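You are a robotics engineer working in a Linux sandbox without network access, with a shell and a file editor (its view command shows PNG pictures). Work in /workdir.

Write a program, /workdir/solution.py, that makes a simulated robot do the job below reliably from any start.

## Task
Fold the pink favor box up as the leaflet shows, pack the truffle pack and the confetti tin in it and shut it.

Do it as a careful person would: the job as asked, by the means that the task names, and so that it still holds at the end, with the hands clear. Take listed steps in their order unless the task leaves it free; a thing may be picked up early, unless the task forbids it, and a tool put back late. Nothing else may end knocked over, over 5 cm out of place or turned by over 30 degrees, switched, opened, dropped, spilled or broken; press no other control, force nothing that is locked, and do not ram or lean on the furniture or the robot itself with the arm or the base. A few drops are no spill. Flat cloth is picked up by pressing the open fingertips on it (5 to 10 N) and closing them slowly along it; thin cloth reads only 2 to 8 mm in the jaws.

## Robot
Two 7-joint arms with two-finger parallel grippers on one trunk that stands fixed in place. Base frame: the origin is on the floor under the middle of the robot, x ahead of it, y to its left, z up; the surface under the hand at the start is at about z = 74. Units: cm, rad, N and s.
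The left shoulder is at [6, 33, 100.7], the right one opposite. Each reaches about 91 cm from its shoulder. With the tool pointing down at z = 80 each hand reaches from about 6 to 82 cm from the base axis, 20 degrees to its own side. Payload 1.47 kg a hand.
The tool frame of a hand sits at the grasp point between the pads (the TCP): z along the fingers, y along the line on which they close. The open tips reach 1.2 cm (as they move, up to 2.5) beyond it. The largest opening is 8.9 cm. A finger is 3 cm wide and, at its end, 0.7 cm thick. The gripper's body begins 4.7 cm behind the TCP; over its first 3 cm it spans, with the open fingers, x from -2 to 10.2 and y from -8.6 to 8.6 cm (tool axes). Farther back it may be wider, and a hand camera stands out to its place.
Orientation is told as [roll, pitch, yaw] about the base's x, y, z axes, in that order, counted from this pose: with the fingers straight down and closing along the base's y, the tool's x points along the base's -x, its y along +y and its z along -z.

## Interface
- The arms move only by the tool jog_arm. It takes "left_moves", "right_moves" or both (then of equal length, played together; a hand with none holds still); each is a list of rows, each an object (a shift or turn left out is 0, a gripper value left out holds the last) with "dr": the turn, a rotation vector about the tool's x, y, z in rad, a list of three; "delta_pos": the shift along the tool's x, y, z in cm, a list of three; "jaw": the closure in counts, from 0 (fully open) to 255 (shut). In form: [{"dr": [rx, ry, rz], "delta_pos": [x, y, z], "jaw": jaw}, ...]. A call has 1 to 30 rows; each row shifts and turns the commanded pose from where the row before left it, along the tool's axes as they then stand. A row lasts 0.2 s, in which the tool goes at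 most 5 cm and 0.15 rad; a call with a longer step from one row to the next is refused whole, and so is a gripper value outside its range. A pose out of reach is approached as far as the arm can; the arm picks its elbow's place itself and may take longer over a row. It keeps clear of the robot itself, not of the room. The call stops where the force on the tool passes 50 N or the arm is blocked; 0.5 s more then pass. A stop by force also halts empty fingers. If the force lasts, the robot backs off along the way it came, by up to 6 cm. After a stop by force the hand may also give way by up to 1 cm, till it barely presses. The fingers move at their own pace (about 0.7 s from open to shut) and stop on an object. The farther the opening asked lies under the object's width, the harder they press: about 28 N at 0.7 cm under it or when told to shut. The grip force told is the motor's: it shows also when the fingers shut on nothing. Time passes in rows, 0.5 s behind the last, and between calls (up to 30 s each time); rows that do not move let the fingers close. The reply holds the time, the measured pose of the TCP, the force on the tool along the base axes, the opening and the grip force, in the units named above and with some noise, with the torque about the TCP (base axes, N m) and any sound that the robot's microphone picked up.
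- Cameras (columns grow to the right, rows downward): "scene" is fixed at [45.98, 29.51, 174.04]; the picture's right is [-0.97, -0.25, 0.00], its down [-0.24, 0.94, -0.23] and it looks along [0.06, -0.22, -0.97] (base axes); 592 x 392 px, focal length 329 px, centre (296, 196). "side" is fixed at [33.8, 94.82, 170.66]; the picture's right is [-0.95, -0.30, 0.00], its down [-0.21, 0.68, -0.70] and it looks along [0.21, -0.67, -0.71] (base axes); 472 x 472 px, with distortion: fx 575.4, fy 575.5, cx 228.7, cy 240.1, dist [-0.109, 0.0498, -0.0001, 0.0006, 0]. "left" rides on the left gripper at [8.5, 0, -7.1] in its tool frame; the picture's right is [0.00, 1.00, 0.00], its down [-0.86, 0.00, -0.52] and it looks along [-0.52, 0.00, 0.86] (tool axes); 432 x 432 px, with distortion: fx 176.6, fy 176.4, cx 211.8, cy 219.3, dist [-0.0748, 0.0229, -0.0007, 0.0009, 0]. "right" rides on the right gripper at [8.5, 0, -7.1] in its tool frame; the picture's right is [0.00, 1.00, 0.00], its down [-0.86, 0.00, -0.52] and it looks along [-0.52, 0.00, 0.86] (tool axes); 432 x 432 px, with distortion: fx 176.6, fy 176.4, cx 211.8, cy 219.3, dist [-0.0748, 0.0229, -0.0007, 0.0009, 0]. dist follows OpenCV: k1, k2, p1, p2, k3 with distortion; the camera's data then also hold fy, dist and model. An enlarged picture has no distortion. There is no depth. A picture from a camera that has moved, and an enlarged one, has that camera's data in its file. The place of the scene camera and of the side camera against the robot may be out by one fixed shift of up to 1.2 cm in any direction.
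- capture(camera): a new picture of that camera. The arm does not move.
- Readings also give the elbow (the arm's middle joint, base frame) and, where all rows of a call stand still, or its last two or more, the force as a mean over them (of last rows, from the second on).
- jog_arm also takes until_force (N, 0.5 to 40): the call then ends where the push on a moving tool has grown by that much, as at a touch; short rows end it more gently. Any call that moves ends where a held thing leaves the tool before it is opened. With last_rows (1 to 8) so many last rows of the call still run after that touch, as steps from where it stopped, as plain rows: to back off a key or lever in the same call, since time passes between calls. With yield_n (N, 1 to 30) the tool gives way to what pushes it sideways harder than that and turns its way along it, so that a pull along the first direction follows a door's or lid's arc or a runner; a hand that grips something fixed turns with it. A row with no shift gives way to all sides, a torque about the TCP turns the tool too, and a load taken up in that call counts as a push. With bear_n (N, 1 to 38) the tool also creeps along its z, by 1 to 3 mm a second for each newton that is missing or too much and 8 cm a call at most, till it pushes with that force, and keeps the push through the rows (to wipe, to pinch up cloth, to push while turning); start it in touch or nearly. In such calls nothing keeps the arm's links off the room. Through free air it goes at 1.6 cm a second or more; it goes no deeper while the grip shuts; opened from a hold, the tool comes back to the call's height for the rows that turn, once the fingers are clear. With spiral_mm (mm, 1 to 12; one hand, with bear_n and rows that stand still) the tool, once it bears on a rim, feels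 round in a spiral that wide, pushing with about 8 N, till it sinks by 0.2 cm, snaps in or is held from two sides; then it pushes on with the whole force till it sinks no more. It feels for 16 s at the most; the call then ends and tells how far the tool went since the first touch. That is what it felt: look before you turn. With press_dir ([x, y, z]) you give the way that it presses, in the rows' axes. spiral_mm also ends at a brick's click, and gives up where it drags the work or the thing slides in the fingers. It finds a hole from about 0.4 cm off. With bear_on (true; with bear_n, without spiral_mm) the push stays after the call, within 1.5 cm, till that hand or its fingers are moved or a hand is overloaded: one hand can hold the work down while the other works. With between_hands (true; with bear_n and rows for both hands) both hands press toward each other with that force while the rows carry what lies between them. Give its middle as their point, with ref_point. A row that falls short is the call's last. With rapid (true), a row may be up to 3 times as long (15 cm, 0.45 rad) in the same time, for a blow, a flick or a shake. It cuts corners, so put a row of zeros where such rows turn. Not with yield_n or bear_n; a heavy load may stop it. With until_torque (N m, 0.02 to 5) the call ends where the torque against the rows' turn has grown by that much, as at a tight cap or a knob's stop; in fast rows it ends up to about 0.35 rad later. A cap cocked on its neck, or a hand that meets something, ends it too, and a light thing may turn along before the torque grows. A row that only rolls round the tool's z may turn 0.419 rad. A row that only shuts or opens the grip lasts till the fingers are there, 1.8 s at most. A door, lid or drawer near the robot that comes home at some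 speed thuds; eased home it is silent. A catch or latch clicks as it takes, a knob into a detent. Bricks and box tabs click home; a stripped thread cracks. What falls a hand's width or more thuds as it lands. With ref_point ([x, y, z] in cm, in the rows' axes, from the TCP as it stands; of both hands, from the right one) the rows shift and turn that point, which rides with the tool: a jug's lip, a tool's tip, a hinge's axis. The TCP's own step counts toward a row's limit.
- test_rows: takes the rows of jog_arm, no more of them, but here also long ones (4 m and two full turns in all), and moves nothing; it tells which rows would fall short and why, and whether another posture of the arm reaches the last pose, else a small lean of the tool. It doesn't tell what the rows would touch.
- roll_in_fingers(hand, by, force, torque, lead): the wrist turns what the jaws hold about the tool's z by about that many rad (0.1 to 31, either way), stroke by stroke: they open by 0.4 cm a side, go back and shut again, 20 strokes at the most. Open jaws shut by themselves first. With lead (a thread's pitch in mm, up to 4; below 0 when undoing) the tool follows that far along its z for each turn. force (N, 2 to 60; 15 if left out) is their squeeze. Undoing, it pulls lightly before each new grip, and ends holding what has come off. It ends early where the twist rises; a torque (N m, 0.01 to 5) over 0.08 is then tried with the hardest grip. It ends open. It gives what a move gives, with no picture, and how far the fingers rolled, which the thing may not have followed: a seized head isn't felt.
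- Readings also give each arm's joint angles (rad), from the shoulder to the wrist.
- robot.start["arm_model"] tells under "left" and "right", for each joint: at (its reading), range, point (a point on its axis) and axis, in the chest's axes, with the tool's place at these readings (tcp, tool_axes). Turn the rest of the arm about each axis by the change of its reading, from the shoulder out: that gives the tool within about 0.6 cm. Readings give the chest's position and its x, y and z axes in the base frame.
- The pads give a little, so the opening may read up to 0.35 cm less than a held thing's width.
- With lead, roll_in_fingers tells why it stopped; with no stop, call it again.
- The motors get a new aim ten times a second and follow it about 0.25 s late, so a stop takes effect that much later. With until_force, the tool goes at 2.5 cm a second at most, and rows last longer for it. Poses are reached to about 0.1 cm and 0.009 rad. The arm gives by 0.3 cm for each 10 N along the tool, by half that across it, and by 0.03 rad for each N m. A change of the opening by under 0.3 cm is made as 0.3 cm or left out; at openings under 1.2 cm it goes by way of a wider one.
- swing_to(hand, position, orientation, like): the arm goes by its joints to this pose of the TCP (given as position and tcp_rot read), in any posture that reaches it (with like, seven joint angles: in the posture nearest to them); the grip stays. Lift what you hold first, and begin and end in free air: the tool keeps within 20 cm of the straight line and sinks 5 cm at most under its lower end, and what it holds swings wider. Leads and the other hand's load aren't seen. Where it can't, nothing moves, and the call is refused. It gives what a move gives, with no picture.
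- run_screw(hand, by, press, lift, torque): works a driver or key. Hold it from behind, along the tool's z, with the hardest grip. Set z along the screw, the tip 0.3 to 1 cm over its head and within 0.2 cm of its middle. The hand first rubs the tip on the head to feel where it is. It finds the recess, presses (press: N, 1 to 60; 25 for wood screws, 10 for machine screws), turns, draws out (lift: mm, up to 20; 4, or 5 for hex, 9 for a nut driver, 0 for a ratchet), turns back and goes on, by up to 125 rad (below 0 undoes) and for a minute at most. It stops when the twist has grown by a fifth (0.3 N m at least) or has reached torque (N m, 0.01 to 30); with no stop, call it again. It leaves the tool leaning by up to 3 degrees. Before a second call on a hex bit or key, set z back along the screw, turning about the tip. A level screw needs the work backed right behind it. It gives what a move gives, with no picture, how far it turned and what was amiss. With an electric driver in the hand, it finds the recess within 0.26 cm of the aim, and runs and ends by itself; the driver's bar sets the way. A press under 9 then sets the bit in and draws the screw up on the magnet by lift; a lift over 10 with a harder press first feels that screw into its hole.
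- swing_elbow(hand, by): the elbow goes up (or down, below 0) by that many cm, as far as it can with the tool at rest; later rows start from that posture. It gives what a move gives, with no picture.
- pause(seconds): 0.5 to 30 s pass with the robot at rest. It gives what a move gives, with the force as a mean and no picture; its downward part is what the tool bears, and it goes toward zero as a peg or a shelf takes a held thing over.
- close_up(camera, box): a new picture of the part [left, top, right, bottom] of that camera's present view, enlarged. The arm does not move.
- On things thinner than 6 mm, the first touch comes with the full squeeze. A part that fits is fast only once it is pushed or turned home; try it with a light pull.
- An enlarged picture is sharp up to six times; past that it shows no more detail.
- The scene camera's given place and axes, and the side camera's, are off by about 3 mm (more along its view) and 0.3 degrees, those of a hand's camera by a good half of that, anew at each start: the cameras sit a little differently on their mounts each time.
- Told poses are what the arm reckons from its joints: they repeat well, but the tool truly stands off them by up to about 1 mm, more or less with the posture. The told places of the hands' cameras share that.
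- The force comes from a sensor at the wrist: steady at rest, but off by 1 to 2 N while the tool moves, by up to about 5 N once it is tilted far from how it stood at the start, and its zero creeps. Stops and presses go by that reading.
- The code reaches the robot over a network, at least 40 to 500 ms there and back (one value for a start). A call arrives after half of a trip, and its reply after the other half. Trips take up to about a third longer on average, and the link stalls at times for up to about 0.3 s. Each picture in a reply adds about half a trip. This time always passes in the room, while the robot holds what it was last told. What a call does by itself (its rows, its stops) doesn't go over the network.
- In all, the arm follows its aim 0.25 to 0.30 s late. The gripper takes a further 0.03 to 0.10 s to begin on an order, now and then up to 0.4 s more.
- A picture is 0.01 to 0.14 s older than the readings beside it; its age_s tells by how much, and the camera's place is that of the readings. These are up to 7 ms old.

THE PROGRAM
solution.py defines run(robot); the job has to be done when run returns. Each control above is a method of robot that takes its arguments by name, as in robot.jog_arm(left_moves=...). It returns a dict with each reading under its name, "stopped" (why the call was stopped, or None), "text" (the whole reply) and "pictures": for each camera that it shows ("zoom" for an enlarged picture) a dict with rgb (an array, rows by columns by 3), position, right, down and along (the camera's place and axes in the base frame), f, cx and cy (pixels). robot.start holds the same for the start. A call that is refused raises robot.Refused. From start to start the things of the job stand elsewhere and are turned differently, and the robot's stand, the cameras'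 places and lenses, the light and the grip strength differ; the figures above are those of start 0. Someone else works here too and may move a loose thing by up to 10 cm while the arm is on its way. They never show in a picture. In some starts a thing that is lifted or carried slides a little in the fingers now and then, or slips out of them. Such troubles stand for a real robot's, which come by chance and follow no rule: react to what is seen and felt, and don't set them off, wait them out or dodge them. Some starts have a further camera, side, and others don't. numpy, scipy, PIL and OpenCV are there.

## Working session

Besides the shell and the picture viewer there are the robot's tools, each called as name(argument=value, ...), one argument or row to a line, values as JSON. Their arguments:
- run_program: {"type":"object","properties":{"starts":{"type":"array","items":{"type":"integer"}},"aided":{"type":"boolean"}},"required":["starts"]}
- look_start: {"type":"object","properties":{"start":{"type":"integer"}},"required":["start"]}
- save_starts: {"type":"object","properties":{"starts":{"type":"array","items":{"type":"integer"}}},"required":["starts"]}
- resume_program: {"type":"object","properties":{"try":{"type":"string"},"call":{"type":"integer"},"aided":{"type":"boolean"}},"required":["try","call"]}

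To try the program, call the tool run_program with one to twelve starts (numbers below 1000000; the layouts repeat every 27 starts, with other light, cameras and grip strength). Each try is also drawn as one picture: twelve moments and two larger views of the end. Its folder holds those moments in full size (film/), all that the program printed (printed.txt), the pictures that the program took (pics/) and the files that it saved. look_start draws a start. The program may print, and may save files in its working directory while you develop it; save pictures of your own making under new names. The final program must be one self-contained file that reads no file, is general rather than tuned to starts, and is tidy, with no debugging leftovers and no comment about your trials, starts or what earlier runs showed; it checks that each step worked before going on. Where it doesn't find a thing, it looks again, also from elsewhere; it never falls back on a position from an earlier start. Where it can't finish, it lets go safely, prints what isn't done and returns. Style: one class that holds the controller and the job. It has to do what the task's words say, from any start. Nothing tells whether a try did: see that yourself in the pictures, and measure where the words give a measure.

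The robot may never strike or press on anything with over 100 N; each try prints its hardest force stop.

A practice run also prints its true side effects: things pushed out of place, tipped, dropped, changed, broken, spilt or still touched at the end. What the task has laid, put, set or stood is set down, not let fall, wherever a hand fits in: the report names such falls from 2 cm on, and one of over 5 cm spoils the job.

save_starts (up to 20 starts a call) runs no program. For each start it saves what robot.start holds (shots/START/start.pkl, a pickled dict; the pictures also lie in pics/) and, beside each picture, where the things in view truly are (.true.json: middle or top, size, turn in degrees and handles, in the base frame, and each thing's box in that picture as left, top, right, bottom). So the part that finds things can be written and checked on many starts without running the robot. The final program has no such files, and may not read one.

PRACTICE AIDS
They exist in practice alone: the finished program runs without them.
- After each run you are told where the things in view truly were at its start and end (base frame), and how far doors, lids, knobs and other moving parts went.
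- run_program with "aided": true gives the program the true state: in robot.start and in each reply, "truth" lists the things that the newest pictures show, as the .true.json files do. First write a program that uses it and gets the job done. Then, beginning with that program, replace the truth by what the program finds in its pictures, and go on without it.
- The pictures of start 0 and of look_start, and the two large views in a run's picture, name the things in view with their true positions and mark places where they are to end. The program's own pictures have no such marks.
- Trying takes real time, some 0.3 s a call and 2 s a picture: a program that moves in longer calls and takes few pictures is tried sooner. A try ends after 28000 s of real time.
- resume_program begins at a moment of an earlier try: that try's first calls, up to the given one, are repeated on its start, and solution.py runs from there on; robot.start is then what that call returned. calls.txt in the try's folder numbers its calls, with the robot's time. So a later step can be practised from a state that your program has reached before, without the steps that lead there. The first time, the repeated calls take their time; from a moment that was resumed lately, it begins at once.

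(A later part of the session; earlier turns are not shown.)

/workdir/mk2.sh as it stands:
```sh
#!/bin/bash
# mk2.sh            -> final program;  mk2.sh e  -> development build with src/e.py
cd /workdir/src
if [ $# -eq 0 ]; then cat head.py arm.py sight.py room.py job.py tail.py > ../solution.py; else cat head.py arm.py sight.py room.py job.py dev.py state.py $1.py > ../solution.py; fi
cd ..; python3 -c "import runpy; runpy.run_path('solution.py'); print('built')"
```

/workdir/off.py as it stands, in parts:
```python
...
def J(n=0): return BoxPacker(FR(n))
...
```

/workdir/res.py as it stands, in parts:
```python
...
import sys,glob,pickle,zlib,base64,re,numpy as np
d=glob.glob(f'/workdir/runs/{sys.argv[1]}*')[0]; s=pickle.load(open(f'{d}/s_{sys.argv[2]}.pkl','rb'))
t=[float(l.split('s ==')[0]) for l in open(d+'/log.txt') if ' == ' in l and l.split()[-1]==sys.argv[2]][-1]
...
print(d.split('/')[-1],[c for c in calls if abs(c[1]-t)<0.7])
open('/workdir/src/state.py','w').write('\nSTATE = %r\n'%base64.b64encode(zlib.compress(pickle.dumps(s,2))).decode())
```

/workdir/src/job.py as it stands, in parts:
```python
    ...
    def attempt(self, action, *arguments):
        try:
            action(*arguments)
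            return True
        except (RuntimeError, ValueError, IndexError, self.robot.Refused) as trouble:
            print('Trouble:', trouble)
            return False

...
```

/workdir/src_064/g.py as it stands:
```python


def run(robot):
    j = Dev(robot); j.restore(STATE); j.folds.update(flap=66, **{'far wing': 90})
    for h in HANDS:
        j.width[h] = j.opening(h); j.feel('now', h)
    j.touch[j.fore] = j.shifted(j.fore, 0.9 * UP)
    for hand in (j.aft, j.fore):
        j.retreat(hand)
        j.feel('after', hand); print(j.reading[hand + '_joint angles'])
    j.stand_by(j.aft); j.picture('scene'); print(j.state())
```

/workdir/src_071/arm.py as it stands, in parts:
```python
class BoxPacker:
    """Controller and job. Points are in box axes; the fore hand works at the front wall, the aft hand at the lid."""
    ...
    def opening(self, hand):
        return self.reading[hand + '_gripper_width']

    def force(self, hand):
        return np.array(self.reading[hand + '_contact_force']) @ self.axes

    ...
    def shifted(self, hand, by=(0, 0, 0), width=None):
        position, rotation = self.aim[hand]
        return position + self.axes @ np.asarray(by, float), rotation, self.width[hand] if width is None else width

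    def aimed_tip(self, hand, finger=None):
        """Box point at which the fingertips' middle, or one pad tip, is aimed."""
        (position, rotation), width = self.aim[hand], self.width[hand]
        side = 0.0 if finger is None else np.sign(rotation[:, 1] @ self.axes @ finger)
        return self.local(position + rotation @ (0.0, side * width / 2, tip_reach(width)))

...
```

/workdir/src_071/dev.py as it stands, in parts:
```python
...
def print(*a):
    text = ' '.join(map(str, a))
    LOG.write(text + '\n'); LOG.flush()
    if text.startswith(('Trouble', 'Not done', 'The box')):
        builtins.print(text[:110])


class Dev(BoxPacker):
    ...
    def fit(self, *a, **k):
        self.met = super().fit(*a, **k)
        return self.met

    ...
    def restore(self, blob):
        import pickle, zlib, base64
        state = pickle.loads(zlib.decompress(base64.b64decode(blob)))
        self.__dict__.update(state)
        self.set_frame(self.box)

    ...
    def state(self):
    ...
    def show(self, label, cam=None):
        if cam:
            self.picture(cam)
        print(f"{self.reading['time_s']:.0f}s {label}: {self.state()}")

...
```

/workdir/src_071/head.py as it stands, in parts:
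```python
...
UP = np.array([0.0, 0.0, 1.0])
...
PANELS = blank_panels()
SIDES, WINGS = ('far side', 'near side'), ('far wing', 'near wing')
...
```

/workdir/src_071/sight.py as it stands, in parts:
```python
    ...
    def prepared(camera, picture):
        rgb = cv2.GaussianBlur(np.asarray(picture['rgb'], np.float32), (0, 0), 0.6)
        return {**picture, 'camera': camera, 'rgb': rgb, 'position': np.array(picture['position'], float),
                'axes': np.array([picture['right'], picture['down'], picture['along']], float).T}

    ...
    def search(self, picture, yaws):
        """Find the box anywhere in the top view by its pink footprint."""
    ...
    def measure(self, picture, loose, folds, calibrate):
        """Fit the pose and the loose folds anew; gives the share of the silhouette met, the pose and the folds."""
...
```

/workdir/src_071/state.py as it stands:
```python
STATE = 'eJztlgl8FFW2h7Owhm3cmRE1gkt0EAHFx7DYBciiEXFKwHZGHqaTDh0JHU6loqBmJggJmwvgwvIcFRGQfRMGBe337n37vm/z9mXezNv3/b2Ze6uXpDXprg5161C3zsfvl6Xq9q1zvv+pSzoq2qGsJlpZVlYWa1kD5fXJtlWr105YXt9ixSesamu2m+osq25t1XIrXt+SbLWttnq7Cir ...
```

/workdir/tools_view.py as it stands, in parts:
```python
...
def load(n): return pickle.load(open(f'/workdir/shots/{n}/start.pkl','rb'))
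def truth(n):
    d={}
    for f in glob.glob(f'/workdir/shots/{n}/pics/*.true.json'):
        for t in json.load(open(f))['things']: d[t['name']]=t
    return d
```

View /tmp/m.png

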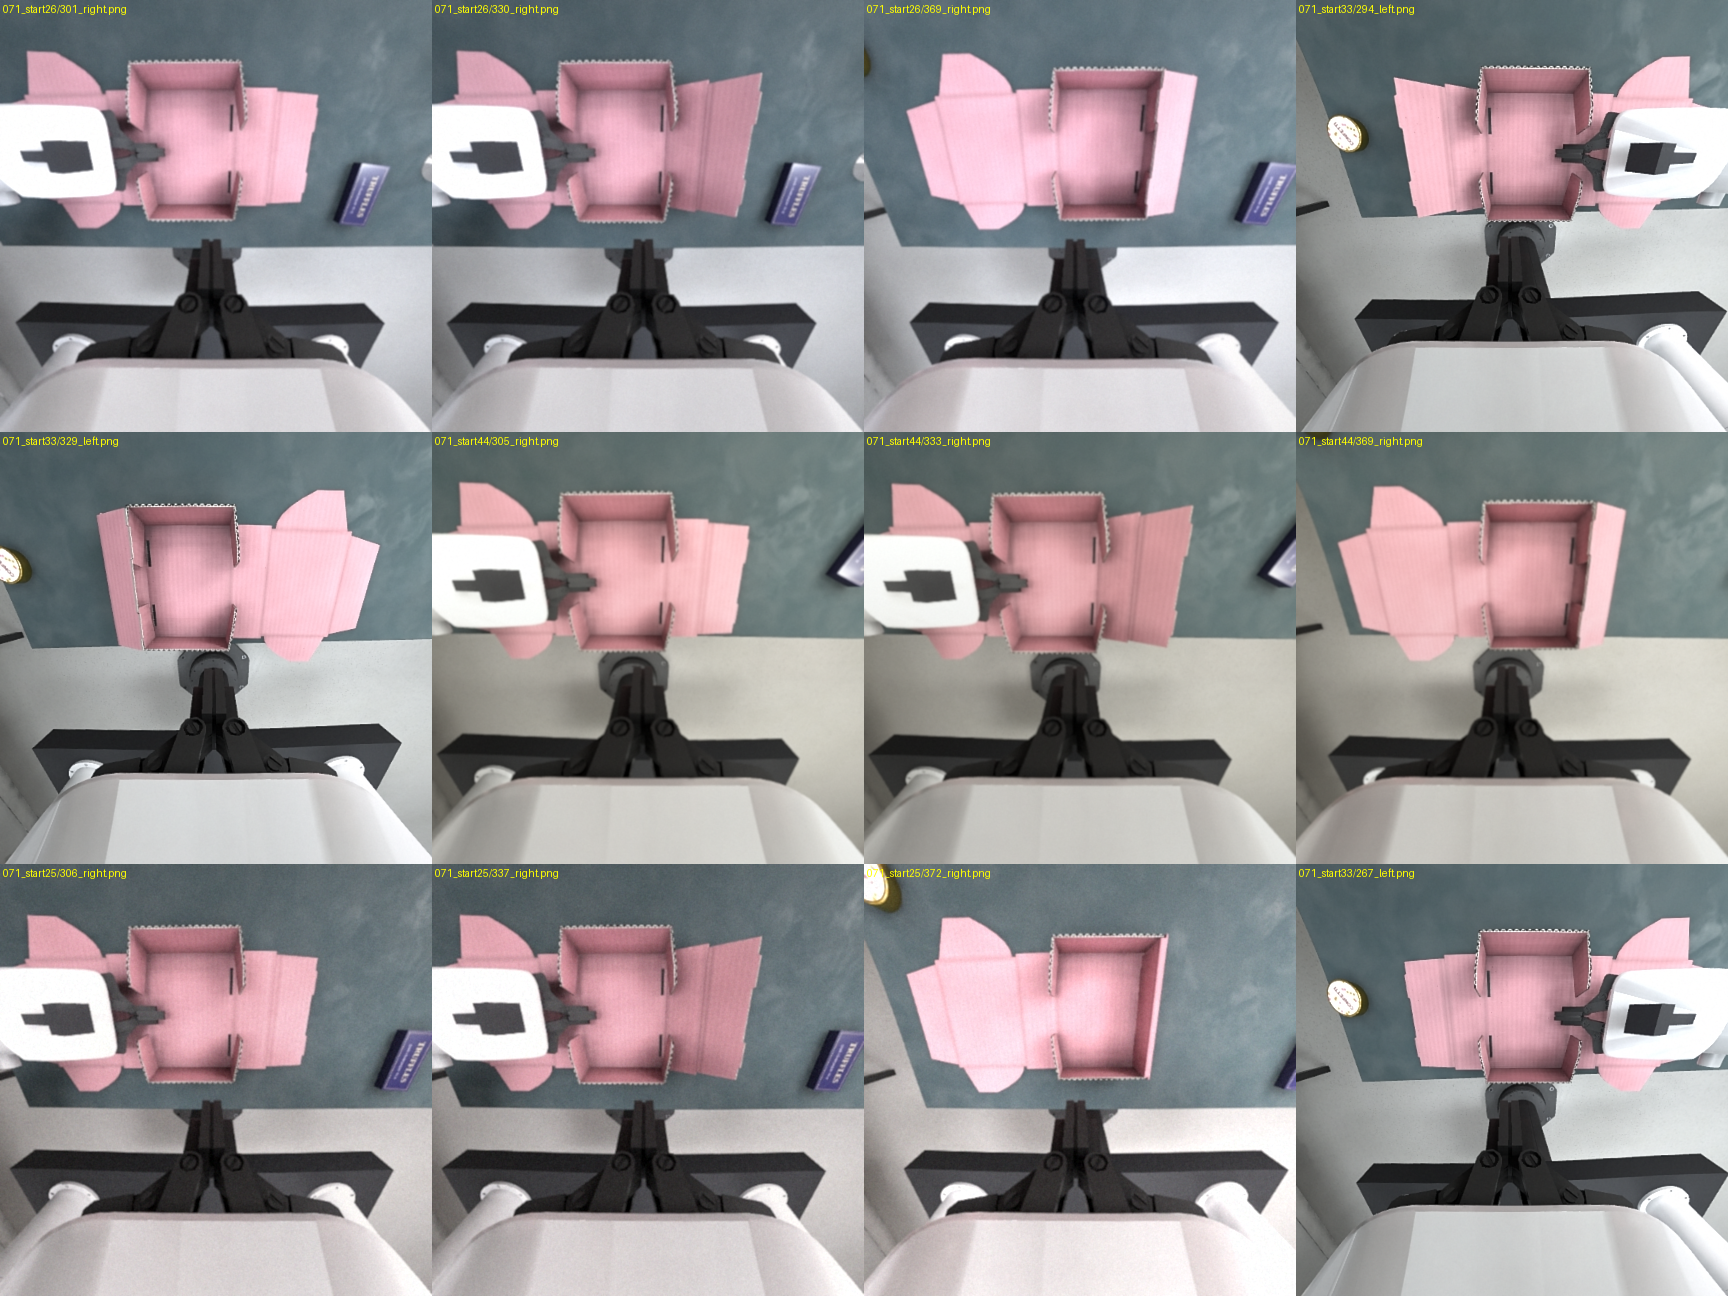

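```bash
cd /workdir && cat src/arm.py; cat src/g.py; cat off.py
```

```text
class BoxPacker:
    """Controller and job. Points are in box axes; the fore hand works at the front wall, the aft hand at the lid."""

    def __init__(self, robot):
        self.robot = robot
        self.reading = robot.start
        self.arms = {hand: {key: np.array(value, float) for key, value in robot.start['arm_model'][hand].items()}
                     for hand in HANDS}
        self.chest = np.array(robot.start['chest position'], float)
        self.aim = {hand: self.pose(hand) for hand in HANDS}
        self.width = {hand: self.opening(hand) for hand in HANDS}
        self.touch = {}
        self.clicks = 0
        self.table = 74.0
        self.folds = dict.fromkeys(PANELS, 0.0)
        self.bent = set()
        self.mounts = {camera: np.zeros(6) for camera in (*HANDS, 'scene')}
        self.items = {}
        self.edge, self.end = MAP_CORNER[0], np.inf
        self.bare = np.zeros(MAP_SHAPE, bool)
        self.set_frame((0.0, 0.0, 0.0))

    # Readings and frames

    def note(self, reply):
        if 'left_position' in reply:
            self.reading = reply
        self.clicks += sum(line.count('click') for line in re.findall('heard:.*', reply['text']))
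        return reply

    def pose(self, hand):
        rotation = Rot.from_euler('xyz', self.reading[hand + '_tcp_rot']).as_matrix() @ TOOL_DOWN
        return np.array(self.reading[hand + '_position'], float), rotation

    def opening(self, hand):
        return self.reading[hand + '_gripper_width']

    def force(self, hand):
        return np.array(self.reading[hand + '_contact_force']) @ self.axes

    def set_frame(self, pose):
        self.box = np.array(pose, float)
        self.origin = np.array([pose[0], pose[1], self.table])
        self.axes = box_axes(pose[2])
        self.mirror = np.sign(np.linalg.det(self.axes))
        self.aft, self.fore = HANDS[::int(self.mirror)]

    def world(self, points):
        return self.origin + np.asarray(points, float) @ self.axes.T

    def local(self, points):
        return (points - self.origin) @ self.axes

    def azimuth(self, degrees):
        """The box azimuth of a base-frame azimuth."""
        x, y, _ = heading(degrees) @ self.axes
        return np.degrees(np.arctan2(y, x))

    def place(self, point, attitude, width=0.0, finger=None):
        """Waypoint with the fingertips' middle, or the pad tip of the finger on the side `finger`, at a box point."""
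        offset = np.array([0.0, 0.0, tip_reach(width)])
        if finger is not None:
            offset[1] = np.sign(attitude[:, 1] @ finger) * width / 2
        rotation = self.axes @ attitude @ np.diag([1.0, self.mirror, 1.0])
        return self.world(np.asarray(point, float) - attitude @ offset), rotation, width

    def against(self, point, normal, attitude, gap=0.0):
        """Waypoint with the shut fingers touching a board at this point of its mid-plane, from the normal's side."""
        n = normal @ attitude
        corners = np.array([[1.6, 0.62, 0.0], [0.8, 1.3, -0.8]]) * [*-np.clip(5 * n[:2], -1, 1), 1]
        return self.place(point + (BOARD + gap) * normal - attitude @ corners[np.argmin(corners @ n)], attitude)

    def shifted(self, hand, by=(0, 0, 0), width=None):
        position, rotation = self.aim[hand]
        return position + self.axes @ np.asarray(by, float), rotation, self.width[hand] if width is None else width

    def aimed_tip(self, hand, finger=None):
        """Box point at which the fingertips' middle, or one pad tip, is aimed."""
        (position, rotation), width = self.aim[hand], self.width[hand]
        side = 0.0 if finger is None else np.sign(rotation[:, 1] @ self.axes @ finger)
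        return self.local(position + rotation @ (0.0, side * width / 2, tip_reach(width)))

    # Moving

    def move(self, paths, step=4.0, twist=0.14, carrying=False, **options):
        """Run each hand through its waypoints, together; tells whether a touch ended the move."""
        paths = {hand: path if isinstance(path, list) else [path] for hand, path in paths.items()}
        poses = {hand: [self.shifted(hand)] for hand in paths}
        for i in range(max(map(len, paths.values()))):
            legs = {}
            for hand, path in paths.items():
                (p0, r0, w0), (p1, r1, w1) = poses[hand][-1], path[min(i, len(path) - 1)]
                legs[hand] = p1 - p0, Rot.from_matrix(r0.T @ r1).as_rotvec(), w1 - w0
            count = np.ceil(max(max(np.linalg.norm(dp) / step, np.linalg.norm(dr) / twist, abs(dw) / step / 2, 0.5)
                                for dp, dr, dw in legs.values()) - 1e-6)
            for hand, (dp, dr, dw) in legs.items():
                p, r, w = poses[hand][-1]
                poses[hand] += [(p + t * dp, r @ Rot.from_rotvec(t * dr).as_matrix(), w + t * dw)
                                for t in np.arange(1, count + 1) / count]
        done, total = 0, len(next(iter(poses.values()))) - 1
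        while done < total:
            last = min(done + 30, total)
            rows = {hand + '_moves': self.rows(hand, poses[hand][done + 1:last + 1]) for hand in poses}
            reply = self.note(self.robot.jog_arm(**rows, **options))
            stop = reply['stopped'] or ''
            row = re.search(r'row (\d+)', stop)
            done = done + int(row.group(1)) if row else last
            for hand in poses:
                position, rotation, self.width[hand] = poses[hand][done]
                self.aim[hand] = position, rotation
            meant = {hand: self.shifted(hand) for hand in HANDS}
            if stop:
                self.resync({hand: path[done][0] - path[done - 1][0] for hand, path in poses.items()
                             if 'on the row' in stop})
            if 'out of reach' in reply['text']:
                self.resync({})
                raise RuntimeError('a place is out of reach')
            if 'as much as was asked' in stop:
                return True
            if 'left the tool' in stop and not carrying:
                self.move(meant, step, twist)
            elif stop:
                raise RuntimeError('the arm was ' + stop)
        return False

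    def rows(self, hand, poses):
        rows, (p0, r0, w0) = [], self.shifted(hand)
        for p, r, w in poses:
            rows.append({'delta_pos': (r0.T @ (p - p0)).tolist(), 'dr': Rot.from_matrix(r0.T @ r).as_rotvec().tolist()})
            if abs(w - w0) > 1e-6:
                rows[-1]['jaw'] = int(np.clip(round(255 * (1 - w / OPEN)), 0, 255))
            p0, r0, w0 = p, r, w
        return rows

    def resync(self, lines):
        """After a stop the robot aims where it stands, or at the nearest point of the row that it was in."""
        for hand in HANDS:
            line, (position, rotation) = unit(lines.get(hand, np.zeros(3))), self.aim[hand]
            along = position + line * (line @ (self.pose(hand)[0] - position))
            self.aim[hand] = (along, rotation) if np.linalg.norm(line) > 0.5 else self.pose(hand)

    def wait(self, seconds):
        self.note(self.robot.pause(seconds=seconds))

    def steer(self, wishes, directions=np.eye(3), tolerance=1.2, give=0.04):
        """Nudge the hands till the forces on them along these box directions are as wished."""
        for _ in range(8):
            errors = {hand: np.asarray(wish) - directions @ self.force(hand) for hand, wish in wishes.items()}
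            if max(np.abs(error).max() for error in errors.values()) < tolerance:
                return
            nudges = {hand: self.shifted(hand, -give * error @ directions) for hand, error in errors.items()}
            self.move(nudges, step=0.4)

    def insist(self, hand, waypoint):
        """Make up for the arm's give till the hand truly stands at the waypoint, or meets a firm stop."""
        for _ in range(4):
            lack = (waypoint[0] - self.pose(hand)[0]) @ self.axes
            if np.linalg.norm(lack) < 0.08 or np.linalg.norm(self.force(hand)) > 20:
                return
            self.move({hand: self.shifted(hand, 0.9 * lack)}, step=0.3)

    def linkage(self, hand, angles):
        """The tool's pose at these joint angles, with a point and the axis of each joint."""
        arm = self.arms[hand]
        rotation, shift, points, axes = np.eye(3), self.chest, [], []
        for point, axis, angle in zip(arm['point'], unit(arm['axis']), angles - arm['at']):
            points.append(rotation @ point + shift)
            axes.append(rotation @ axis)
            rotation = rotation @ Rot.from_rotvec(axis * angle).as_matrix()
            shift = points[-1] - rotation @ point
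        tool = Rot.from_matrix(arm['tool_axes'].T).as_matrix()
        return rotation @ arm['tcp'] + shift, rotation @ tool, np.array(points), np.array(axes)

    def posture(self, hand, position, rotation):
        """Joint angles for a pose, with the elbow up."""
        easy = angles = np.array([0.3, 0.3, 0.0, 1.8, 0.0, 1.1, 0.0])
        for i in range(40):
            tcp, tool, points, axes = self.linkage(hand, angles)
            error = np.r_[(position - tcp) / 30, Rot.from_matrix(rotation @ tool.T).as_rotvec()]
            jacobian = np.vstack([np.cross(axes, tcp - points).T / 30, axes.T])
            inverse = jacobian.T @ np.linalg.inv(jacobian @ jacobian.T + 1e-4 * np.eye(6))
            ease = (easy - angles) * (0.2, 0.2, 0.6, 0.2, 0.2, 0.2, 0.0) * (i < 35)
            change = inverse @ error + ease - inverse @ jacobian @ ease
            angles = np.clip(angles + change / max(1.0, np.abs(change).max() / 0.3), *self.arms[hand]['range'].T)
        return angles

    def travel_height(self):
        """Above the box, and above the camera of a hand that holds it down."""
        return max(TRAVEL + 4 * bool(self.touch), self.surface()[:, 2].max() - self.table + 3)

    def rise(self, hand):
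        lack = self.travel_height() - self.aimed_tip(hand)[2]
        if lack > 1.0:
            self.move({hand: self.shifted(hand, lack * UP)})

    def wrist(self, hand, position, rotation):
        """From the shoulder to the wrist."""
        return position - WRIST * rotation[:, 2] - self.chest - self.arms[hand]['point'][0]

    def travel(self, hand, waypoint):
        """Go up clear of everything and swing to a waypoint; where no way is found, start from farther aside."""
        self.rise(hand)
        try:
            self.swing(hand, waypoint)
        except self.robot.Refused:
            self.move({hand: self.shifted(hand, (-3, 10 if hand == self.aft else -10, 4))})
            self.swing(hand, waypoint)

    def swing(self, hand, waypoint):
        """Go by the joints to a waypoint, or to travel height above it, or as near there as the arm's span allows."""
        position, rotation, width = waypoint
        tips = position[2] + rotation[2, 2] * tip_reach(width) - self.table
        position = position + UP * max(self.travel_height() - tips, 0.0)
        wrist = self.wrist(hand, position, rotation)
        level = wrist * (1, 1, 0)
        position = position - unit(level) * max(np.linalg.norm(level) - np.sqrt(SPAN ** 2 - wrist[2] ** 2), 0.0)
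        self.note(self.robot.swing_to(hand=hand, position=position.tolist(),
                                      orientation=Rot.from_matrix(rotation @ TOOL_DOWN.T).as_euler('xyz').tolist(),
                                      like=self.posture(hand, position, rotation).tolist()))
        self.aim[hand] = position, rotation
        if self.reading['stopped']:
            self.resync({})
            raise RuntimeError('the arm was ' + self.reading['stopped'])
        if abs(width - self.width[hand]) > 0.1:
            self.move({hand: self.shifted(hand, width=width)})

    def stand_by(self, hand):
        """Take a hand back to its own side, out of the other's way and the cameras' view."""
        side = 1 if hand == 'left' else -1
        position = np.array([24.0, side * 52.0, self.table + 28])
        if np.linalg.norm(position - self.aim[hand][0]) > 1:
            self.travel(hand, (position, stance(-side * 45), self.width[hand]))


class Trace(Dev):
    def move(self, paths, *a, **k):
        r = super().move(paths, *a, **k)
        if 'shut' in [f.function for f in __import__('inspect').stack(0)[1:2]]:
            self.show(' '.join(f'{h[0]} {self.aimed_tip(h)[1:].round(1)} F {self.force(h)[1:].round(0)}' for h in paths), 'scene')
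        return r


def run(robot):
    j = Trace(robot); j.restore(STATE)
    j.attempt(j.shut)
import sys,time,glob,pickle,json
from PIL import Image
src=''.join(open(f'/workdir/src/{n}.py').read() for n in ('head','arm','sight','room','job'))
exec(src)
np.set_printoptions(suppress=True,precision=2,linewidth=150)
from tools_view import load,truth
class FR:
    def __init__(s,n=0): s.start=load(n)
def J(n=0): return BoxPacker(FR(n))
def pics(run):
    d=glob.glob(f'/workdir/runs/{run}*')[0] if run!='last' else sorted(glob.glob('/workdir/runs/*'))[-1]
    fs=[f for f in sorted(glob.glob(d+'/pics/*.png')) if '/000_' not in f]; ms=sorted(glob.glob(d+'/m*.pkl')); out=[]
    for f,m in zip(fs[len(fs)-len(ms):],ms):
        p=json.load(open(f.replace('.png','.json'))); p['rgb']=np.array(Image.open(f).convert('RGB')); m=pickle.load(open(m,'rb'))
        p=BoxPacker.prepared(m['camera'],p); p['m']=m; out.append(p)
    return out
def tpose(p):
    b=p['m']['truth']['pink favor box']; return np.array([*b['centre'][:2],b['yaw']])
def err(j,T):
    d=j.box-T; d[2]=(d[2]+180)%360-180; return d
def overlay(j,p,k=2):
    im=cv2.resize(np.clip(p['rgb'],0,255).astype(np.uint8),None,fx=k,fy=k,interpolation=cv2.INTER_CUBIC); pl=j.placings(j.box,j.folds)
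    for _,px,_ in j.faces(j.mounted(p),pl).values(): cv2.polylines(im,[np.round(((px+0.5)*k-0.5)*16).astype(np.int32)],True,(0,0,255),1,cv2.LINE_AA,4)
    f=j.contour(p,pl,0.4)
    if f:
        for q in f['seen']: cv2.circle(im,tuple(np.round((q+0.5)*k-0.5).astype(int)),1,(0,255,0),-1)
    return im
def save(ims,cols=3):
    H=max(i.shape[0] for i in ims); W=max(i.shape[1] for i in ims); ims=[np.pad(i,((0,H-i.shape[0]),(0,W-i.shape[1]),(0,0))) for i in ims]
    while len(ims)%cols: ims.append(ims[0]*0)
    Image.fromarray(np.vstack([np.hstack(ims[i:i+cols]) for i in range(0,len(ims),cols)]).astype(np.uint8)).save('/workdir/tmp/a.png')
def st(p,run=None,step='shutting'):
    j=J(); m=p['m']; j.mounts=m['mounts']; j.set_frame(m['box']); j.folds=dict(m['folds'])
    if run:
        s=pickle.load(open(glob.glob(f'/workdir/runs/{run}*')[0]+f'/s_{step}.pkl','rb')); j.bare,j.edge,j.end,j.items=s['bare'],s['edge'],s['end'],s['items']
    return j
def seen_ids(run,pat):
    L=open(glob.glob(f'/workdir/runs/{run}*')[0]+'/log.txt').read().split('\n')
    return [int(re.search(r'see#(\d+)',a).group(1)) for a,b in zip(L,L[1:]) if 'see#' in a and re.search(pat,a+'\n'+b)]
```

```bash
cd /workdir && cat src/head.py; sed -n 240,326p runs/071_start26/calls.txt | awk '{printf "%s:%s:%s ", $1,$2,$4}'; echo; diff <(sed -n '/def roll_front/,/def lock_front/p' src_064/job.py) <(sed -n '/def roll_front/,/def lock_front/p' src/job.py)
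```

```text
"""Folds the pink favor box, packs the truffle pack and the confetti tin in it and shuts it."""
import re
from functools import partial

import cv2
import numpy as np
from scipy import ndimage
from scipy.spatial.transform import Rotation as Rot

HANDS = ('left', 'right')
TOOL_DOWN = np.diag([-1.0, 1.0, -1.0])
UP = np.array([0.0, 0.0, 1.0])
OPEN = 8.9
BOARD = 0.15
FLOOR = 2 * BOARD
TRAVEL = 15.0
TALL = 10.0
WRIST = 24.7
REACH = 69.0
SPAN = 71.0
FARTHEST = 56.8

# Corners of the shut gripper in tool axes, counted from its fingertips, and which of them move out with the fingers.
HULL = np.array([(x, side * y, -back) for side in (-1, 0, 1) for xs, y, back in (
    ((-1.6, 1.6), 1.3, 0.5), ((-1.9, 1.9), 4.2, 4.5), ((-1.9, 1.9), 4.2, 6.0), ((-2.5, 3.8), 5.1, 7.2),
    ((-2.5, 3.8), 5.1, 10.0), ((-5.5, 7.5, 10.7), 2.2, 9.0), ((-5.5, 10.7), 2.2, 12.5)) for x in xs])
HULL_SPREAD = np.sign(HULL) * (0, 1, 0) * (HULL[:, 2:] > -7)

# The top view of the table has x down its rows and y along its columns.
MAP_CORNER = np.array([20.0, -70.0])
MAP_SHAPE = (320, 560)
MAP_SCALE = 4

# Length, width and height; the tin is round.
TRUFFLE, TIN = 'truffle pack', 'confetti tin'
ITEMS = {TRUFFLE: (10.5, 5.0, 1.9), TIN: (5.2, 5.2, 1.8)}

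# Where each item goes in the tray, and how near the front wall it may lie: the tin and the flap need their room.
SEATS = {TRUFFLE: (0.0, 3.4, 0.0), TIN: (0.0, -2.05, 0.0)}
FRONT_LIMITS = {TRUFFLE: 0.2, TIN: -5.15}

# Panels that have to stay up by themselves: the least angle at rest, the first and the farthest bend, its seconds,
# where along Y the hand works, and how far it tilts away from the other hand and leans outward.
CREASES = {'far side': (82, 149, 153, 30, 2.0, 10, 16), 'near side': (82, 149, 153, 30, 1.5, 0, 14),
           'far wing': (89, 158, 166, 10, 21.3, 25, 16), 'near wing': (89, 158, 166, 10, 21.3, 30, 9),
           'flap': (60, 118, 135, 2, 0.0, 35, 16)}


def blank_panels():
    """Each panel of the flat blank in box axes: its parent, its outline from the crease on, its azimuth from there.

    The base and the back wall both turn about the crease between them, which stays on the table."""
    def mirrored(half):
        return half + [(-x, y) for x, y in half[::-1]]
    panels = {
        'base': (None, mirrored([(8.65, 6.64), (8.65, -6.67)]), -90),
        'front': ('base', mirrored([(8.8, -6.67), (8.8, -12.38)]), -90),
        'rim': ('front', mirrored([(8.42, -12.38), (8.42, -13.06)]), -90),
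        'inner': ('rim', mirrored([(8.4, -13.06), (8.1, -18.45), (6.4, -18.45), (6.4, -18.75), (3.1, -18.75),
                                   (3.1, -18.45)]), -90),
        'back': (None, mirrored([(8.5, 6.64), (8.5, 12.33)]), 90),
        'lid': ('back', mirrored([(8.2, 12.33), (8.2, 24.65)]), 90),
        'flap': ('lid', mirrored([(7.7, 24.65), (6.55, 29.5)]), 90)}
    for name, s in (('far', 1), ('near', -1)):
        panels[name + ' side'] = 'base', [(s * 8.65, -6.35), (s * 14.4, -6.35), (s * 14.4, 6.35),
                                          (s * 8.65, 6.35)], 90 - 90 * s
        panels[name + ' wing'] = 'lid', [(s * x, y) for x, y in (
            (8.17, 13), (9.2, 13.2), (10.1, 13.9), (11.1, 15), (12.05, 16.5), (13.1, 18.4), (13.1, 22.1),
            (8.17, 24))], 90 - 90 * s
        for end, e in (('front', -1), ('back', 1)):
            panels[f'{name} {end} ear'] = name + ' side', [(s * x, e * y) for x, y in (
                (8.85, 6.35), (14.25, 6.35), (14.25, 10.25), (13.25, 12.3), (8.85, 12.3))], 90 * e
    return {name: (parent, np.c_[np.array(outline, float), np.full(len(outline), BOARD)], azimuth)
            for name, (parent, outline, azimuth) in panels.items()}


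PANELS = blank_panels()
SIDES, WINGS = ('far side', 'near side'), ('far wing', 'near wing')
BACK_CREASE = np.array([0, 6.64, BOARD])


def turn(axis, degrees):
    return Rot.from_euler(axis, degrees, degrees=True).as_matrix()


def unit(v):
    return v / np.maximum(np.linalg.norm(v, axis=-1, keepdims=True), 1e-9)


def heading(azimuth):
    return np.array([np.cos(np.radians(azimuth)), np.sin(np.radians(azimuth)), 0.0])


def ray(degrees):
    """A direction in the box's YZ plane, counted from Y toward up."""
    return np.roll(heading(degrees), 1)


def stance(camera, toward=0.0, lean=0.0):
    """Fingers down, the camera at one azimuth, the body leant toward another."""
    upright = turn('z', camera) @ np.diag([1.0, -1.0, -1.0])
    return turn('z', toward) @ turn('y', lean) @ turn('z', -toward) @ upright


def tip_reach(width):
    """How far the fingertips stand beyond the TCP at this opening."""
    return np.sqrt(5.5 ** 2 - (width / 2 - 1) ** 2) - 3.02


def box_axes(yaw):
    """X away from the robot and Y toward the lid: mirrored where the lid lies to the right."""
    return turn('z', yaw) @ np.diag([np.sign(np.cos(np.radians(yaw))), 1.0, 1.0])


def project(picture, points):
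    """Pixels of base-frame points, and their depths."""
    x, y, depth = np.moveaxis((points - picture['position']) @ picture['axes'], -1, 0)
    x, y = (np.clip(v / np.maximum(depth, 0.5), -2.5, 2.5) for v in (x, y))
    if picture.get('dist') is not None:
        k1, k2, p1, p2, k3 = picture['dist']
        r = x * x + y * y
        s = 1 + k1 * r + k2 * r * r + k3 * r ** 3
        x, y = x * s + 2 * p1 * x * y + p2 * (r + 2 * x * x), y * s + p1 * (r + 2 * y * y) + 2 * p2 * x * y
    focal = picture['f'], picture.get('fy', picture['f'])
    return np.stack([x, y], -1) * focal + (picture['cx'] - 0.5, picture['cy'] - 0.5), depth


def sample(image, pixels):
    pixels = pixels.astype(np.float32)
    return cv2.remap(image, pixels[..., 0], pixels[..., 1], cv2.INTER_LINEAR, borderValue=(np.nan,) * 3)


def cells(points):
    """Column and row in the top view."""
    return ((np.asarray(points)[..., :2] - MAP_CORNER) * MAP_SCALE)[..., ::-1]


def painted(polygons, shape=MAP_SHAPE):
    mask = np.zeros(shape, np.uint8)
    for polygon in polygons:
        cv2.fillPoly(mask, [np.round(polygon * 16).astype(np.int32)], 1, shift=4)
    return mask


def spaced(mask):
    """For each cell of the top view, how far off the nearest marked cell lies."""
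    return cv2.distanceTransform((~mask).astype(np.uint8), cv2.DIST_L2, 5) / MAP_SCALE


def dense(outline):
    return np.concatenate([np.linspace(a, b, int(np.linalg.norm(b - a) / 0.4) + 1, endpoint=False)
                           for a, b in zip(outline, np.roll(outline, -1, 0))])


def rectangle(left, right, near, far):
    return np.array([(left, near, 0), (right, near, 0), (right, far, 0), (left, far, 0)], float)


def footprint(name, yaw, margin=0.0):
    """An item's outline about its middle."""
    length, width = np.array(ITEMS[name][:2]) / 2 + margin
    if length == width:
        return np.array([width * heading(azimuth) for azimuth in range(0, 360, 10)])
    return rectangle(-length, length, -width, width) @ turn('z', yaw).T
240:466.6:pause 241:466.7:capture 242:468.6:jog_arm 243:469.7:jog_arm 244:471.1:jog_arm 245:474.4:swing_to 246:475.8:swing_to 247:476.9:jog_arm 248:480.2:jog_arm 249:482.3:jog_arm 250:483.8:jog_arm 251:484.8:jog_arm 252:485.7:jog_arm 253:486.5:jog_arm 254:487.4:jog_arm 255:488.2:jog_arm 256:489.1:jog_arm 257:489.9:jog_arm 258:494.0:swing_to 259:495.1:pause 260:495.1:capture 261:497.7:swing_to 262:500.3:jog_arm 263:502.0:jog_arm 264:504.2:jog_arm 265:505.1:jog_arm 266:505.9:jog_arm 267:506.8:jog_arm 268:507.6:jog_arm 269:508.4:jog_arm 270:510.1:jog_arm 271:512.4:jog_arm 272:513.8:jog_arm 273:514.6:jog_arm 274:516.9:jog_arm 275:517.8:jog_arm 276:518.6:jog_arm 277:519.4:jog_arm 278:521.1:jog_arm 279:523.3:jog_arm 280:526.0:jog_arm 281:528.6:jog_arm 282:530.5:jog_arm 283:531.7:jog_arm 284:533.0:swing_to 285:535.2:jog_arm 286:536.3:pause 287:536.4:capture 288:539.1:swing_to 289:540.3:jog_arm 290:541.8:jog_arm 291:543.6:jog_arm 292:548.2:pause 293:549.7:jog_arm 294:551.3:jog_arm 295:553.2:swing_to 296:554.6:jog_arm 297:556.5:jog_arm 298:561.1:pause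 299:562.5:jog_arm 300:564.0:jog_arm 301:568.0:swing_to 302:569.3:jog_arm 303:570.9:jog_arm 304:575.6:jog_arm 305:582.2:jog_arm 306:583.7:jog_arm 307:587.1:jog_arm 308:588.4:jog_arm 309:589.5:jog_arm 310:590.5:jog_arm 311:591.5:jog_arm 312:593.3:jog_arm 313:596.1:jog_arm 314:598.0:jog_arm 315:599.4:jog_arm 316:601.5:jog_arm 317:602.5:jog_arm 318:604.0:jog_arm 319:606.4:swing_to 320:607.4:jog_arm 321:608.8:swing_to 322:609.8:jog_arm 323:610.9:pause 324:611.0:capture 325:615.0:swing_to 326:616.0:jog_arm 
16c16,17
<         self.move({hand: over + [span(-2.7, 7.1, 6.5, 3, inward), span(-2.7, 7.0, 6.5, 27, inward)]}, step=0.6, twist=0.07)
---
>         over += [span(-2.7, 7.1, 6.5, 3, inward), span(-2.7, 7.0, 6.5, 27, inward)]
>         self.move({hand: over}, step=0.6, twist=0.07)
28c29
<             raise Trouble('the inner wall did not come down')
---
>             raise RuntimeError('the inner wall did not come down')
39,40c40,42
<                 raise Trouble('the front wall does not lift')
<             at = self.hook(fore, np.array([0, -6.67, 0]), -90, 11.78, 0, angle=50, curl=0.7)
---
>                 raise RuntimeError('the front wall does not lift')
>             at, arc = self.hook(fore, np.array([0, -6.67, 0]), -90, 11.78, 0, 0.7)
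>             self.move({fore: [arc(a) for a in np.linspace(26, 50, 6)[1:]]}, step=0.8)
```

```bash
cd /workdir && cat src/sight.py; sed -n 1,400p src/room.py | grep -n "def " ; cat runs/071_start26/pics/330_right.json
```

```text
    # Seeing the box

    def picture(self, camera):
        return self.prepared(camera, self.note(self.robot.capture(camera=camera))['pictures'][camera])

    @staticmethod
    def prepared(camera, picture):
        rgb = cv2.GaussianBlur(np.asarray(picture['rgb'], np.float32), (0, 0), 0.6)
        return {**picture, 'camera': camera, 'rgb': rgb, 'position': np.array(picture['position'], float),
                'axes': np.array([picture['right'], picture['down'], picture['along']], float).T}

    def mounted(self, picture, mount=None):
        """The picture with its camera's place corrected for how it sits on its mount."""
        mount = self.mounts[picture['camera']] if mount is None else mount
        return {**picture, 'position': picture['position'] + picture['axes'] @ mount[:3],
                'axes': picture['axes'] @ Rot.from_rotvec(mount[3:], degrees=True).as_matrix()}

    def top_view(self, picture, height):
        rows, columns = np.indices(MAP_SHAPE) / MAP_SCALE
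        points = np.stack([rows + MAP_CORNER[0], columns + MAP_CORNER[1], np.full(MAP_SHAPE, self.table + height)], -1)
        return sample(picture['rgb'], project(self.mounted(picture), points)[0])

    @staticmethod
    def pinkness(rgb, glare=0.06):
        """Red and blue over green, against the brightness; overexposed red adds as much as glare says."""
        r, g, b = np.moveaxis(rgb, -1, 0)
        return (0.8 * r + 0.2 * np.minimum(b, r) - g) / (r + g + 30) + glare * np.clip((r - 238) / 14, 0, 1)

    def placings(self, pose, folds):
        """For each panel, the rotation and shift that take its flat points to the base frame."""
        level, placings = (box_axes(pose[2]), np.array([pose[0], pose[1], self.table])), {}
        for name, (parent, outline, azimuth) in PANELS.items():
            spin = Rot.from_rotvec(heading(azimuth - 90) * folds[name], degrees=True).as_matrix()
            rotation, shift = placings.get(parent, level)
            placings[name] = rotation @ spin, shift + rotation @ (outline[0] - spin @ outline[0])
        return placings

    def outlines(self, pose):
        """The panels' corners in the base frame, folded as they are, with the box at this pose."""
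        return [PANELS[name][1] @ rotation.T + shift
                for name, (rotation, shift) in self.placings(pose, self.folds).items()]

    def surface(self):
        """Base-frame points along the edges of all panels."""
        return np.concatenate([dense(outline) for outline in self.outlines(self.box)])

    def faces(self, picture, placings):
        """For each panel, the flat outline of the face that it turns to the camera, and that face's pixels."""
        faces = {}
        for name, (rotation, shift) in placings.items():
            outline = PANELS[name][1]
            side = np.sign((picture['position'] - shift - rotation @ outline[0]) @ rotation[:, 2])
            outline = dense(outline + side * BOARD * UP)
            faces[name] = outline, *project(picture, outline @ rotation.T + shift)
        return faces

    def contour(self, picture, placings, reach):
        """Points on the model's silhouette, each with the nearest place across it where the picture's pink ends."""
        picture = self.mounted(picture)
        faces = self.faces(picture, placings)
        cover = painted([pixels for _, pixels, _ in faces.values()], picture['rgb'].shape[:2]).astype(np.float32)
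        names = np.concatenate([[name] * len(face[0]) for name, face in faces.items()])
        flat, pixels, depth = (np.concatenate(part) for part in zip(*faces.values()))
        before, after = (np.concatenate([unit(k * (np.roll(p, -k, 0) - p)) for _, p, _ in faces.values()])
                         for k in (-1, 1))
        normal = after[:, ::-1] * (1, -1)
        size = depth / picture['f']
        probe = np.maximum(0.45 / size, 2.0)[:, None, None] * normal[:, None] * [[-1], [1]]
        inner, outer = sample(cover, pixels[:, None] + probe).T
        normal *= np.sign(inner - outer)[:, None]
        keep = (np.abs(inner - outer) > 0.9) & ((before * after).sum(1) > 0.97) & (depth > 4)
        if not keep.any():
            return None
        names, flat, pixels, normal, size = (a[keep] for a in (names, flat, pixels, normal, size))

        span = np.maximum(reach / size, 2.0)
        steps = np.linspace(-1, 1, 61) * (span + 3)[:, None]
        colours = sample(picture['rgb'], pixels[:, None] + steps[..., None] * normal[:, None])
        lag = np.ceil(2.2 / (steps[:, 1] - steps[:, 0])).astype(int)[:, None]
        rows, columns = np.indices(steps.shape)
        inside, outside = colours[rows, np.maximum(columns - lag, 0)], colours[rows, np.minimum(columns + lag, 60)]
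        level = ((colours - (inside + outside) / 2) * unit(inside - outside)).sum(-1)
        paler = self.pinkness(outside) < 0.6 * self.pinkness(inside) - 0.02
        darker = (outside[..., 0] < 0.8 * inside[..., 0]) & (reach < 0.7)
        falls = ((level > 0) & (np.roll(level, -1, 1) <= 0) & (np.abs(steps) < span[:, None]) & (paler | darker)
                 & (np.linalg.norm(inside - outside, axis=-1) > 25) & (self.pinkness(inside) > 0.025))
        nearest = np.where(falls, np.abs(steps), np.inf).argmin(1)
        rows = np.flatnonzero(falls.any(1))
        a, b = level[rows, nearest[rows]], level[rows, nearest[rows] + 1]
        offset = steps[rows, nearest[rows]] + a / (a - b) * (steps[rows, 1] - steps[rows, 0])
        return {'names': names[rows], 'flat': flat[rows], 'normal': normal[rows], 'size': size[rows],
                'seen': pixels[rows] + offset[:, None] * normal[rows], 'asked': len(names)}

    def fit(self, pictures, loose=(), reaches=(1.2, 0.8, 0.5, 0.3), calibrate=False):
        """Match the model's pose, its loose folds and, if asked, the mounts; gives the share of the silhouette met."""
        cameras = sorted({picture['camera'] for picture in pictures}) if calibrate else []
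        prior = np.r_[self.box, [self.folds[name] for name in loose], np.zeros(6 * len(cameras))]
        spread = np.r_[1.0, 1.0, 3.0, [10.0] * len(loose),
                       [v for camera in cameras for v in [0.2 if camera in HANDS else 0.8] * 3 + [0.25] * 3]]

        def unpack(values):
            folds = {**self.folds, **dict(zip(loose, values[3:]))}
            return values[:3], folds, {**self.mounts, **dict(zip(cameras, values[3 + len(loose):].reshape(-1, 6)))}

        def misses(values):
            pose, folds, mounts = unpack(values)
            placings, result = self.placings(pose, folds), []
            for picture, found in matches:
                points = found['flat'].copy()
                for name, rows in found['rows'].items():
                    points[rows] = points[rows] @ placings[name][0].T + placings[name][1]
                pixels = project(self.mounted(picture, mounts[picture['camera']]), points)[0]
                result.append(((pixels - found['seen']) * found['normal']).sum(1) * found['size'])
            return np.concatenate(result)

        values = prior.copy()
        for reach in reaches:
            pose, folds, self.mounts = unpack(values)
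            matches = [(picture, self.contour(picture, self.placings(pose, folds), reach)) for picture in pictures]
            matches = [(picture, found) for picture, found in matches if found and len(found['names'])]
            if sum(len(found['names']) for _, found in matches) < 25:
                return 0.0
            for _, found in matches:
                found['rows'] = {name: found['names'] == name for name in set(found['names'])}
            noise = 3 * np.hypot(0.05, 0.4 * np.concatenate([found['size'] for _, found in matches]))
            for _ in range(3):
                miss = misses(values)
                slopes = np.stack([(misses(values + 0.01 * e) - miss) / 0.01 for e in np.eye(len(values))], 1)
                weight = 1 / (1 + (miss / (0.4 * reach)) ** 2) ** 2 / noise ** 2
                firmness = slopes.T @ (slopes * weight[:, None]) + np.diag(spread ** -2.0)
                values = values - np.linalg.solve(firmness, slopes.T @ (weight * miss) + (values - prior) / spread ** 2)
        pose, self.folds, self.mounts = unpack(values)
        self.set_frame(pose)
        met = np.abs(misses(values)) < max(0.6 * reaches[-1], 0.3)
        return met.sum() / sum(found['asked'] for _, found in matches)

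    def gauge(self, picture, name):
        """Set one fold to the angle, near or far from the expected one, at which the model best covers the pink."""
        picture = self.mounted(picture)
        rgb = picture['rgb']
        pink = np.clip((self.pinkness(rgb, 0.0) - 0.015) / 0.03, -1.0 * (rgb[..., 0] < 245), 1) * (rgb.max(-1) > 45)
        pixel_area = (np.linalg.norm(picture['position'] - self.origin) / picture['f']) ** 2

        def merit(angle):
            faces = self.faces(picture, self.placings(self.box, {**self.folds, name: angle}))
            cover = painted([pixels for _, pixels, _ in faces.values()], pink.shape)
            return (cover * pink).sum() * pixel_area - 0.06 * abs(angle - self.folds[name])
        self.folds[name] = max([self.folds[name], *range(-48 * ('ear' in name.split()), 111, 6)], key=merit)

    def search(self, picture, yaws):
        """Find the box anywhere in the top view by its pink footprint."""
        height = 3.0 if any(self.folds.values()) else 0.3
        pink = np.nan_to_num(self.pinkness(self.top_view(picture, height)))
        score = np.clip((pink - 0.045) / 0.02, -1, 1).astype(np.float32)[::2, ::2]
        best = -np.inf, None
        for yaw in yaws:
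            shape = painted([(outline[:, 1::-1] + 33) * MAP_SCALE / 2 for outline in self.outlines((0, 0, yaw))],
                            (33 * MAP_SCALE + 1,) * 2)
            rim = cv2.dilate(shape, np.ones((7, 7), np.uint8)) - shape
            match = cv2.filter2D(score, -1, (shape - 1.0 * rim).astype(np.float32), borderType=cv2.BORDER_CONSTANT)
            cell = np.unravel_index(match.argmax(), match.shape)
            best = max(best, (match.max(), (*(MAP_CORNER + np.array(cell) * 2 / MAP_SCALE), yaw)))
        self.set_frame(best[1])

    def look(self, hand, point, height, camera=0.0, lean=10.0):
        """A picture by the hand's camera from straight above a box point."""
        attitude = stance(camera, camera + 180, lean)
        tips = np.array([*point[:2], height]) - attitude @ (8.5, 0.0, -7.1 - tip_reach(0.0))
        self.travel(hand, self.place(tips, attitude))
        self.wait(0.5)
        return self.picture(hand)

    def overviews(self):
        """Pictures of the whole table, one after the other: by the scene camera, then by each hand."""
        for hand in HANDS:
            self.stand_by(hand)
        yield self.picture('scene')
        for hand, y in zip(HANDS, (18.0, -18.0)):
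            picture = self.look(hand, self.local(np.array([50.0, y, 0.0])), 40, self.azimuth(0.0), 30)
            self.stand_by(hand)
            yield picture

    def find_box(self, yaws):
        former = self.box
        for picture in self.overviews():
            self.search(picture, yaws)
            if self.fit([picture], reaches=(2.5, 2.0, 1.2, 0.8, 0.5)) > 0.45:
                return picture
        self.set_frame(former)
        raise RuntimeError('the box was not found')

    def measure(self, picture, loose, folds, calibrate):
        """Fit the pose and the loose folds anew; gives the share of the silhouette met, the pose and the folds."""
        self.folds = dict(folds)
        self.fit([picture], reaches=(2.0, 1.2, 0.8))
        for name in loose:
            if name != 'base':
                self.gauge(picture, name)
        return self.fit([picture], loose, calibrate=calibrate), self.box, self.folds

    def locate(self, hand, loose=(), above=(0, 4), height=30, lean=10):
        """Look at the box and measure its pose and the loose folds; search for it where it may have moved."""
        pose, folds, raw = self.box, dict(self.folds), not self.mounts[hand].any()
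        good, fair = (0.45, 0.45) if self.touch else (0.8, 0.55)
        for attempt in range(3):
            picture = self.look(hand, np.add(above, (-3 * (attempt == 2), 0)), height, lean=lean)
            results = [self.measure(picture, loose, folds, raw)]
            if results[0][0] < good:
                self.folds = dict(folds)
                self.search(picture, pose[2] + np.arange(-40, 41, 4.0))
                results.append(self.measure(picture, loose, folds, raw))
            met, found, self.folds = max(results, key=lambda result: result[0])
            if met > fair:
                self.set_frame(found)
                if self.touch and np.linalg.norm((found - pose) * (1, 1, 0.25)) > 2.5:
                    raise RuntimeError('the box has moved')
                return picture
            self.set_frame(pose)
            self.folds = dict(folds)
            if attempt == 0 and not self.touch:
                self.find_box(pose[2] + np.arange(-60, 61, 4.0))
                pose = self.box
        raise RuntimeError('the box does not look as it should')
4:    def shade(self, picture, height):
10:    def contrast(self, picture, height):
24:    def ground(self, middle):
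30:    def spot(self, picture, name, height=0.0):
61:    def patch(self, name, margin=0.0):
66:    def chart(self, picture):
81:    def clearance(self):
87:    def nearer_hand(self, point=None):
93:    def find(self, name):
95:        def guesses():
115:    def survey(self):
{"position": [55.31, -3.1, 103.97], "right": [-0.0029, -1.0, 0.0026], "down": [-0.9331, 0.0037, 0.3595], "along": [-0.3595, -0.0014, -0.9331], "f": 176.6, "cx": 211.8, "cy": 219.3, "fy": 176.4, "dist": [-0.0748, 0.0229, -0.0007, 0.0009, 0], "model": "radial", "age_s": 0.022}
```

```bash
cd /workdir && cat > res2.py <<'EOF'
# res2.py <run dir> <calib pic numbers, comma> <pic before hook> <pic before roll>: state for a run of the final build
import sys,zlib,base64
exec(open('/workdir/off.py').read())
def pic(d,n):
    f=glob.glob(f'{d}/pics/{int(n):03d}_*.png')[0]; p=json.load(open(f.replace('.png','.json'))); p['rgb']=np.array(Image.open(f).convert('RGB'))
    return BoxPacker.prepared(f.split('_')[-1][:-4],p)
d=glob.glob(f'/workdir/runs/{sys.argv[1]}')[0]; n=int(d.split('start')[-1])%27
j=J(n); P=[pic(d,k) for k in sys.argv[2].split(',')]
j.search(P[1],np.arange(-8,9,4.0)+(180 if n==6 else 0)); j.fit([P[1]],reaches=(2.5,2.0,1.2,.8,.5)); print('calib',j.fit(P,calibrate=True),j.box)
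j.folds.update({k:(86.0 if k in SIDES else 82.0) for k in PANELS if k in SIDES or 'ear' in k.split()})
loose=[*SIDES,'front','inner']
for i,k in enumerate(sys.argv[3:5]):
    if i: j.folds.update(front=25.0,rim=15.0,inner=15.0)
    print(j.measure(pic(d,k),loose,j.folds,False)[:2],{k:round(j.folds[k]) for k in loose})
s={k:getattr(j,k) for k in ('box','folds','mounts','clicks')}; s['edge']=truth(n) and 0 or 37.5
s.pop('edge')
open('/workdir/src/state.py','w').write('\nSTATE = %r\n'%base64.b64encode(zlib.compress(pickle.dumps(s,2))).decode())
EOF
python3 res2.py 071_start26 75,78,82,88,91,95 301 330
cat > src/g.py <<'EOF'


class Trace(Dev):
    watch = ('roll_front',)

    def move(self, paths, *a, **k):
        if __import__('inspect').stack(0)[1].function in self.watch:
            (hand, path), = paths.items()
            for waypoint in path if isinstance(path, list) else [path]:
                r = super().move({hand: waypoint}, *a, **k)
                self.show(f'{self.aimed_tip(hand)[1:].round(1)} F {self.force(hand)[1:].round(0)} w {self.opening(hand):.2f}', 'scene')
            return r
        return super().move(paths, *a, **k)


def run(robot):
    j = Trace(robot); j.restore(STATE)
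    j.touch[j.aft] = j.shifted(j.aft, 0.3 * UP)
    j.show('start', 'scene')
    j.attempt(j.roll_front, j.fore)
EOF
./mk2.sh g
```

```text
calib 0.9861809045226131 [55.05  0.18  0.63]
(np.float64(0.8457142857142858), array([55.34, -0.11, -0.04])) {'far side': 78, 'near side': 85, 'front': 0, 'inner': 1}
(np.float64(0.8828571428571429), array([55.33, -0.  , -0.24])) {'far side': 78, 'near side': 78, 'front': 34, 'inner': -6}
built
```

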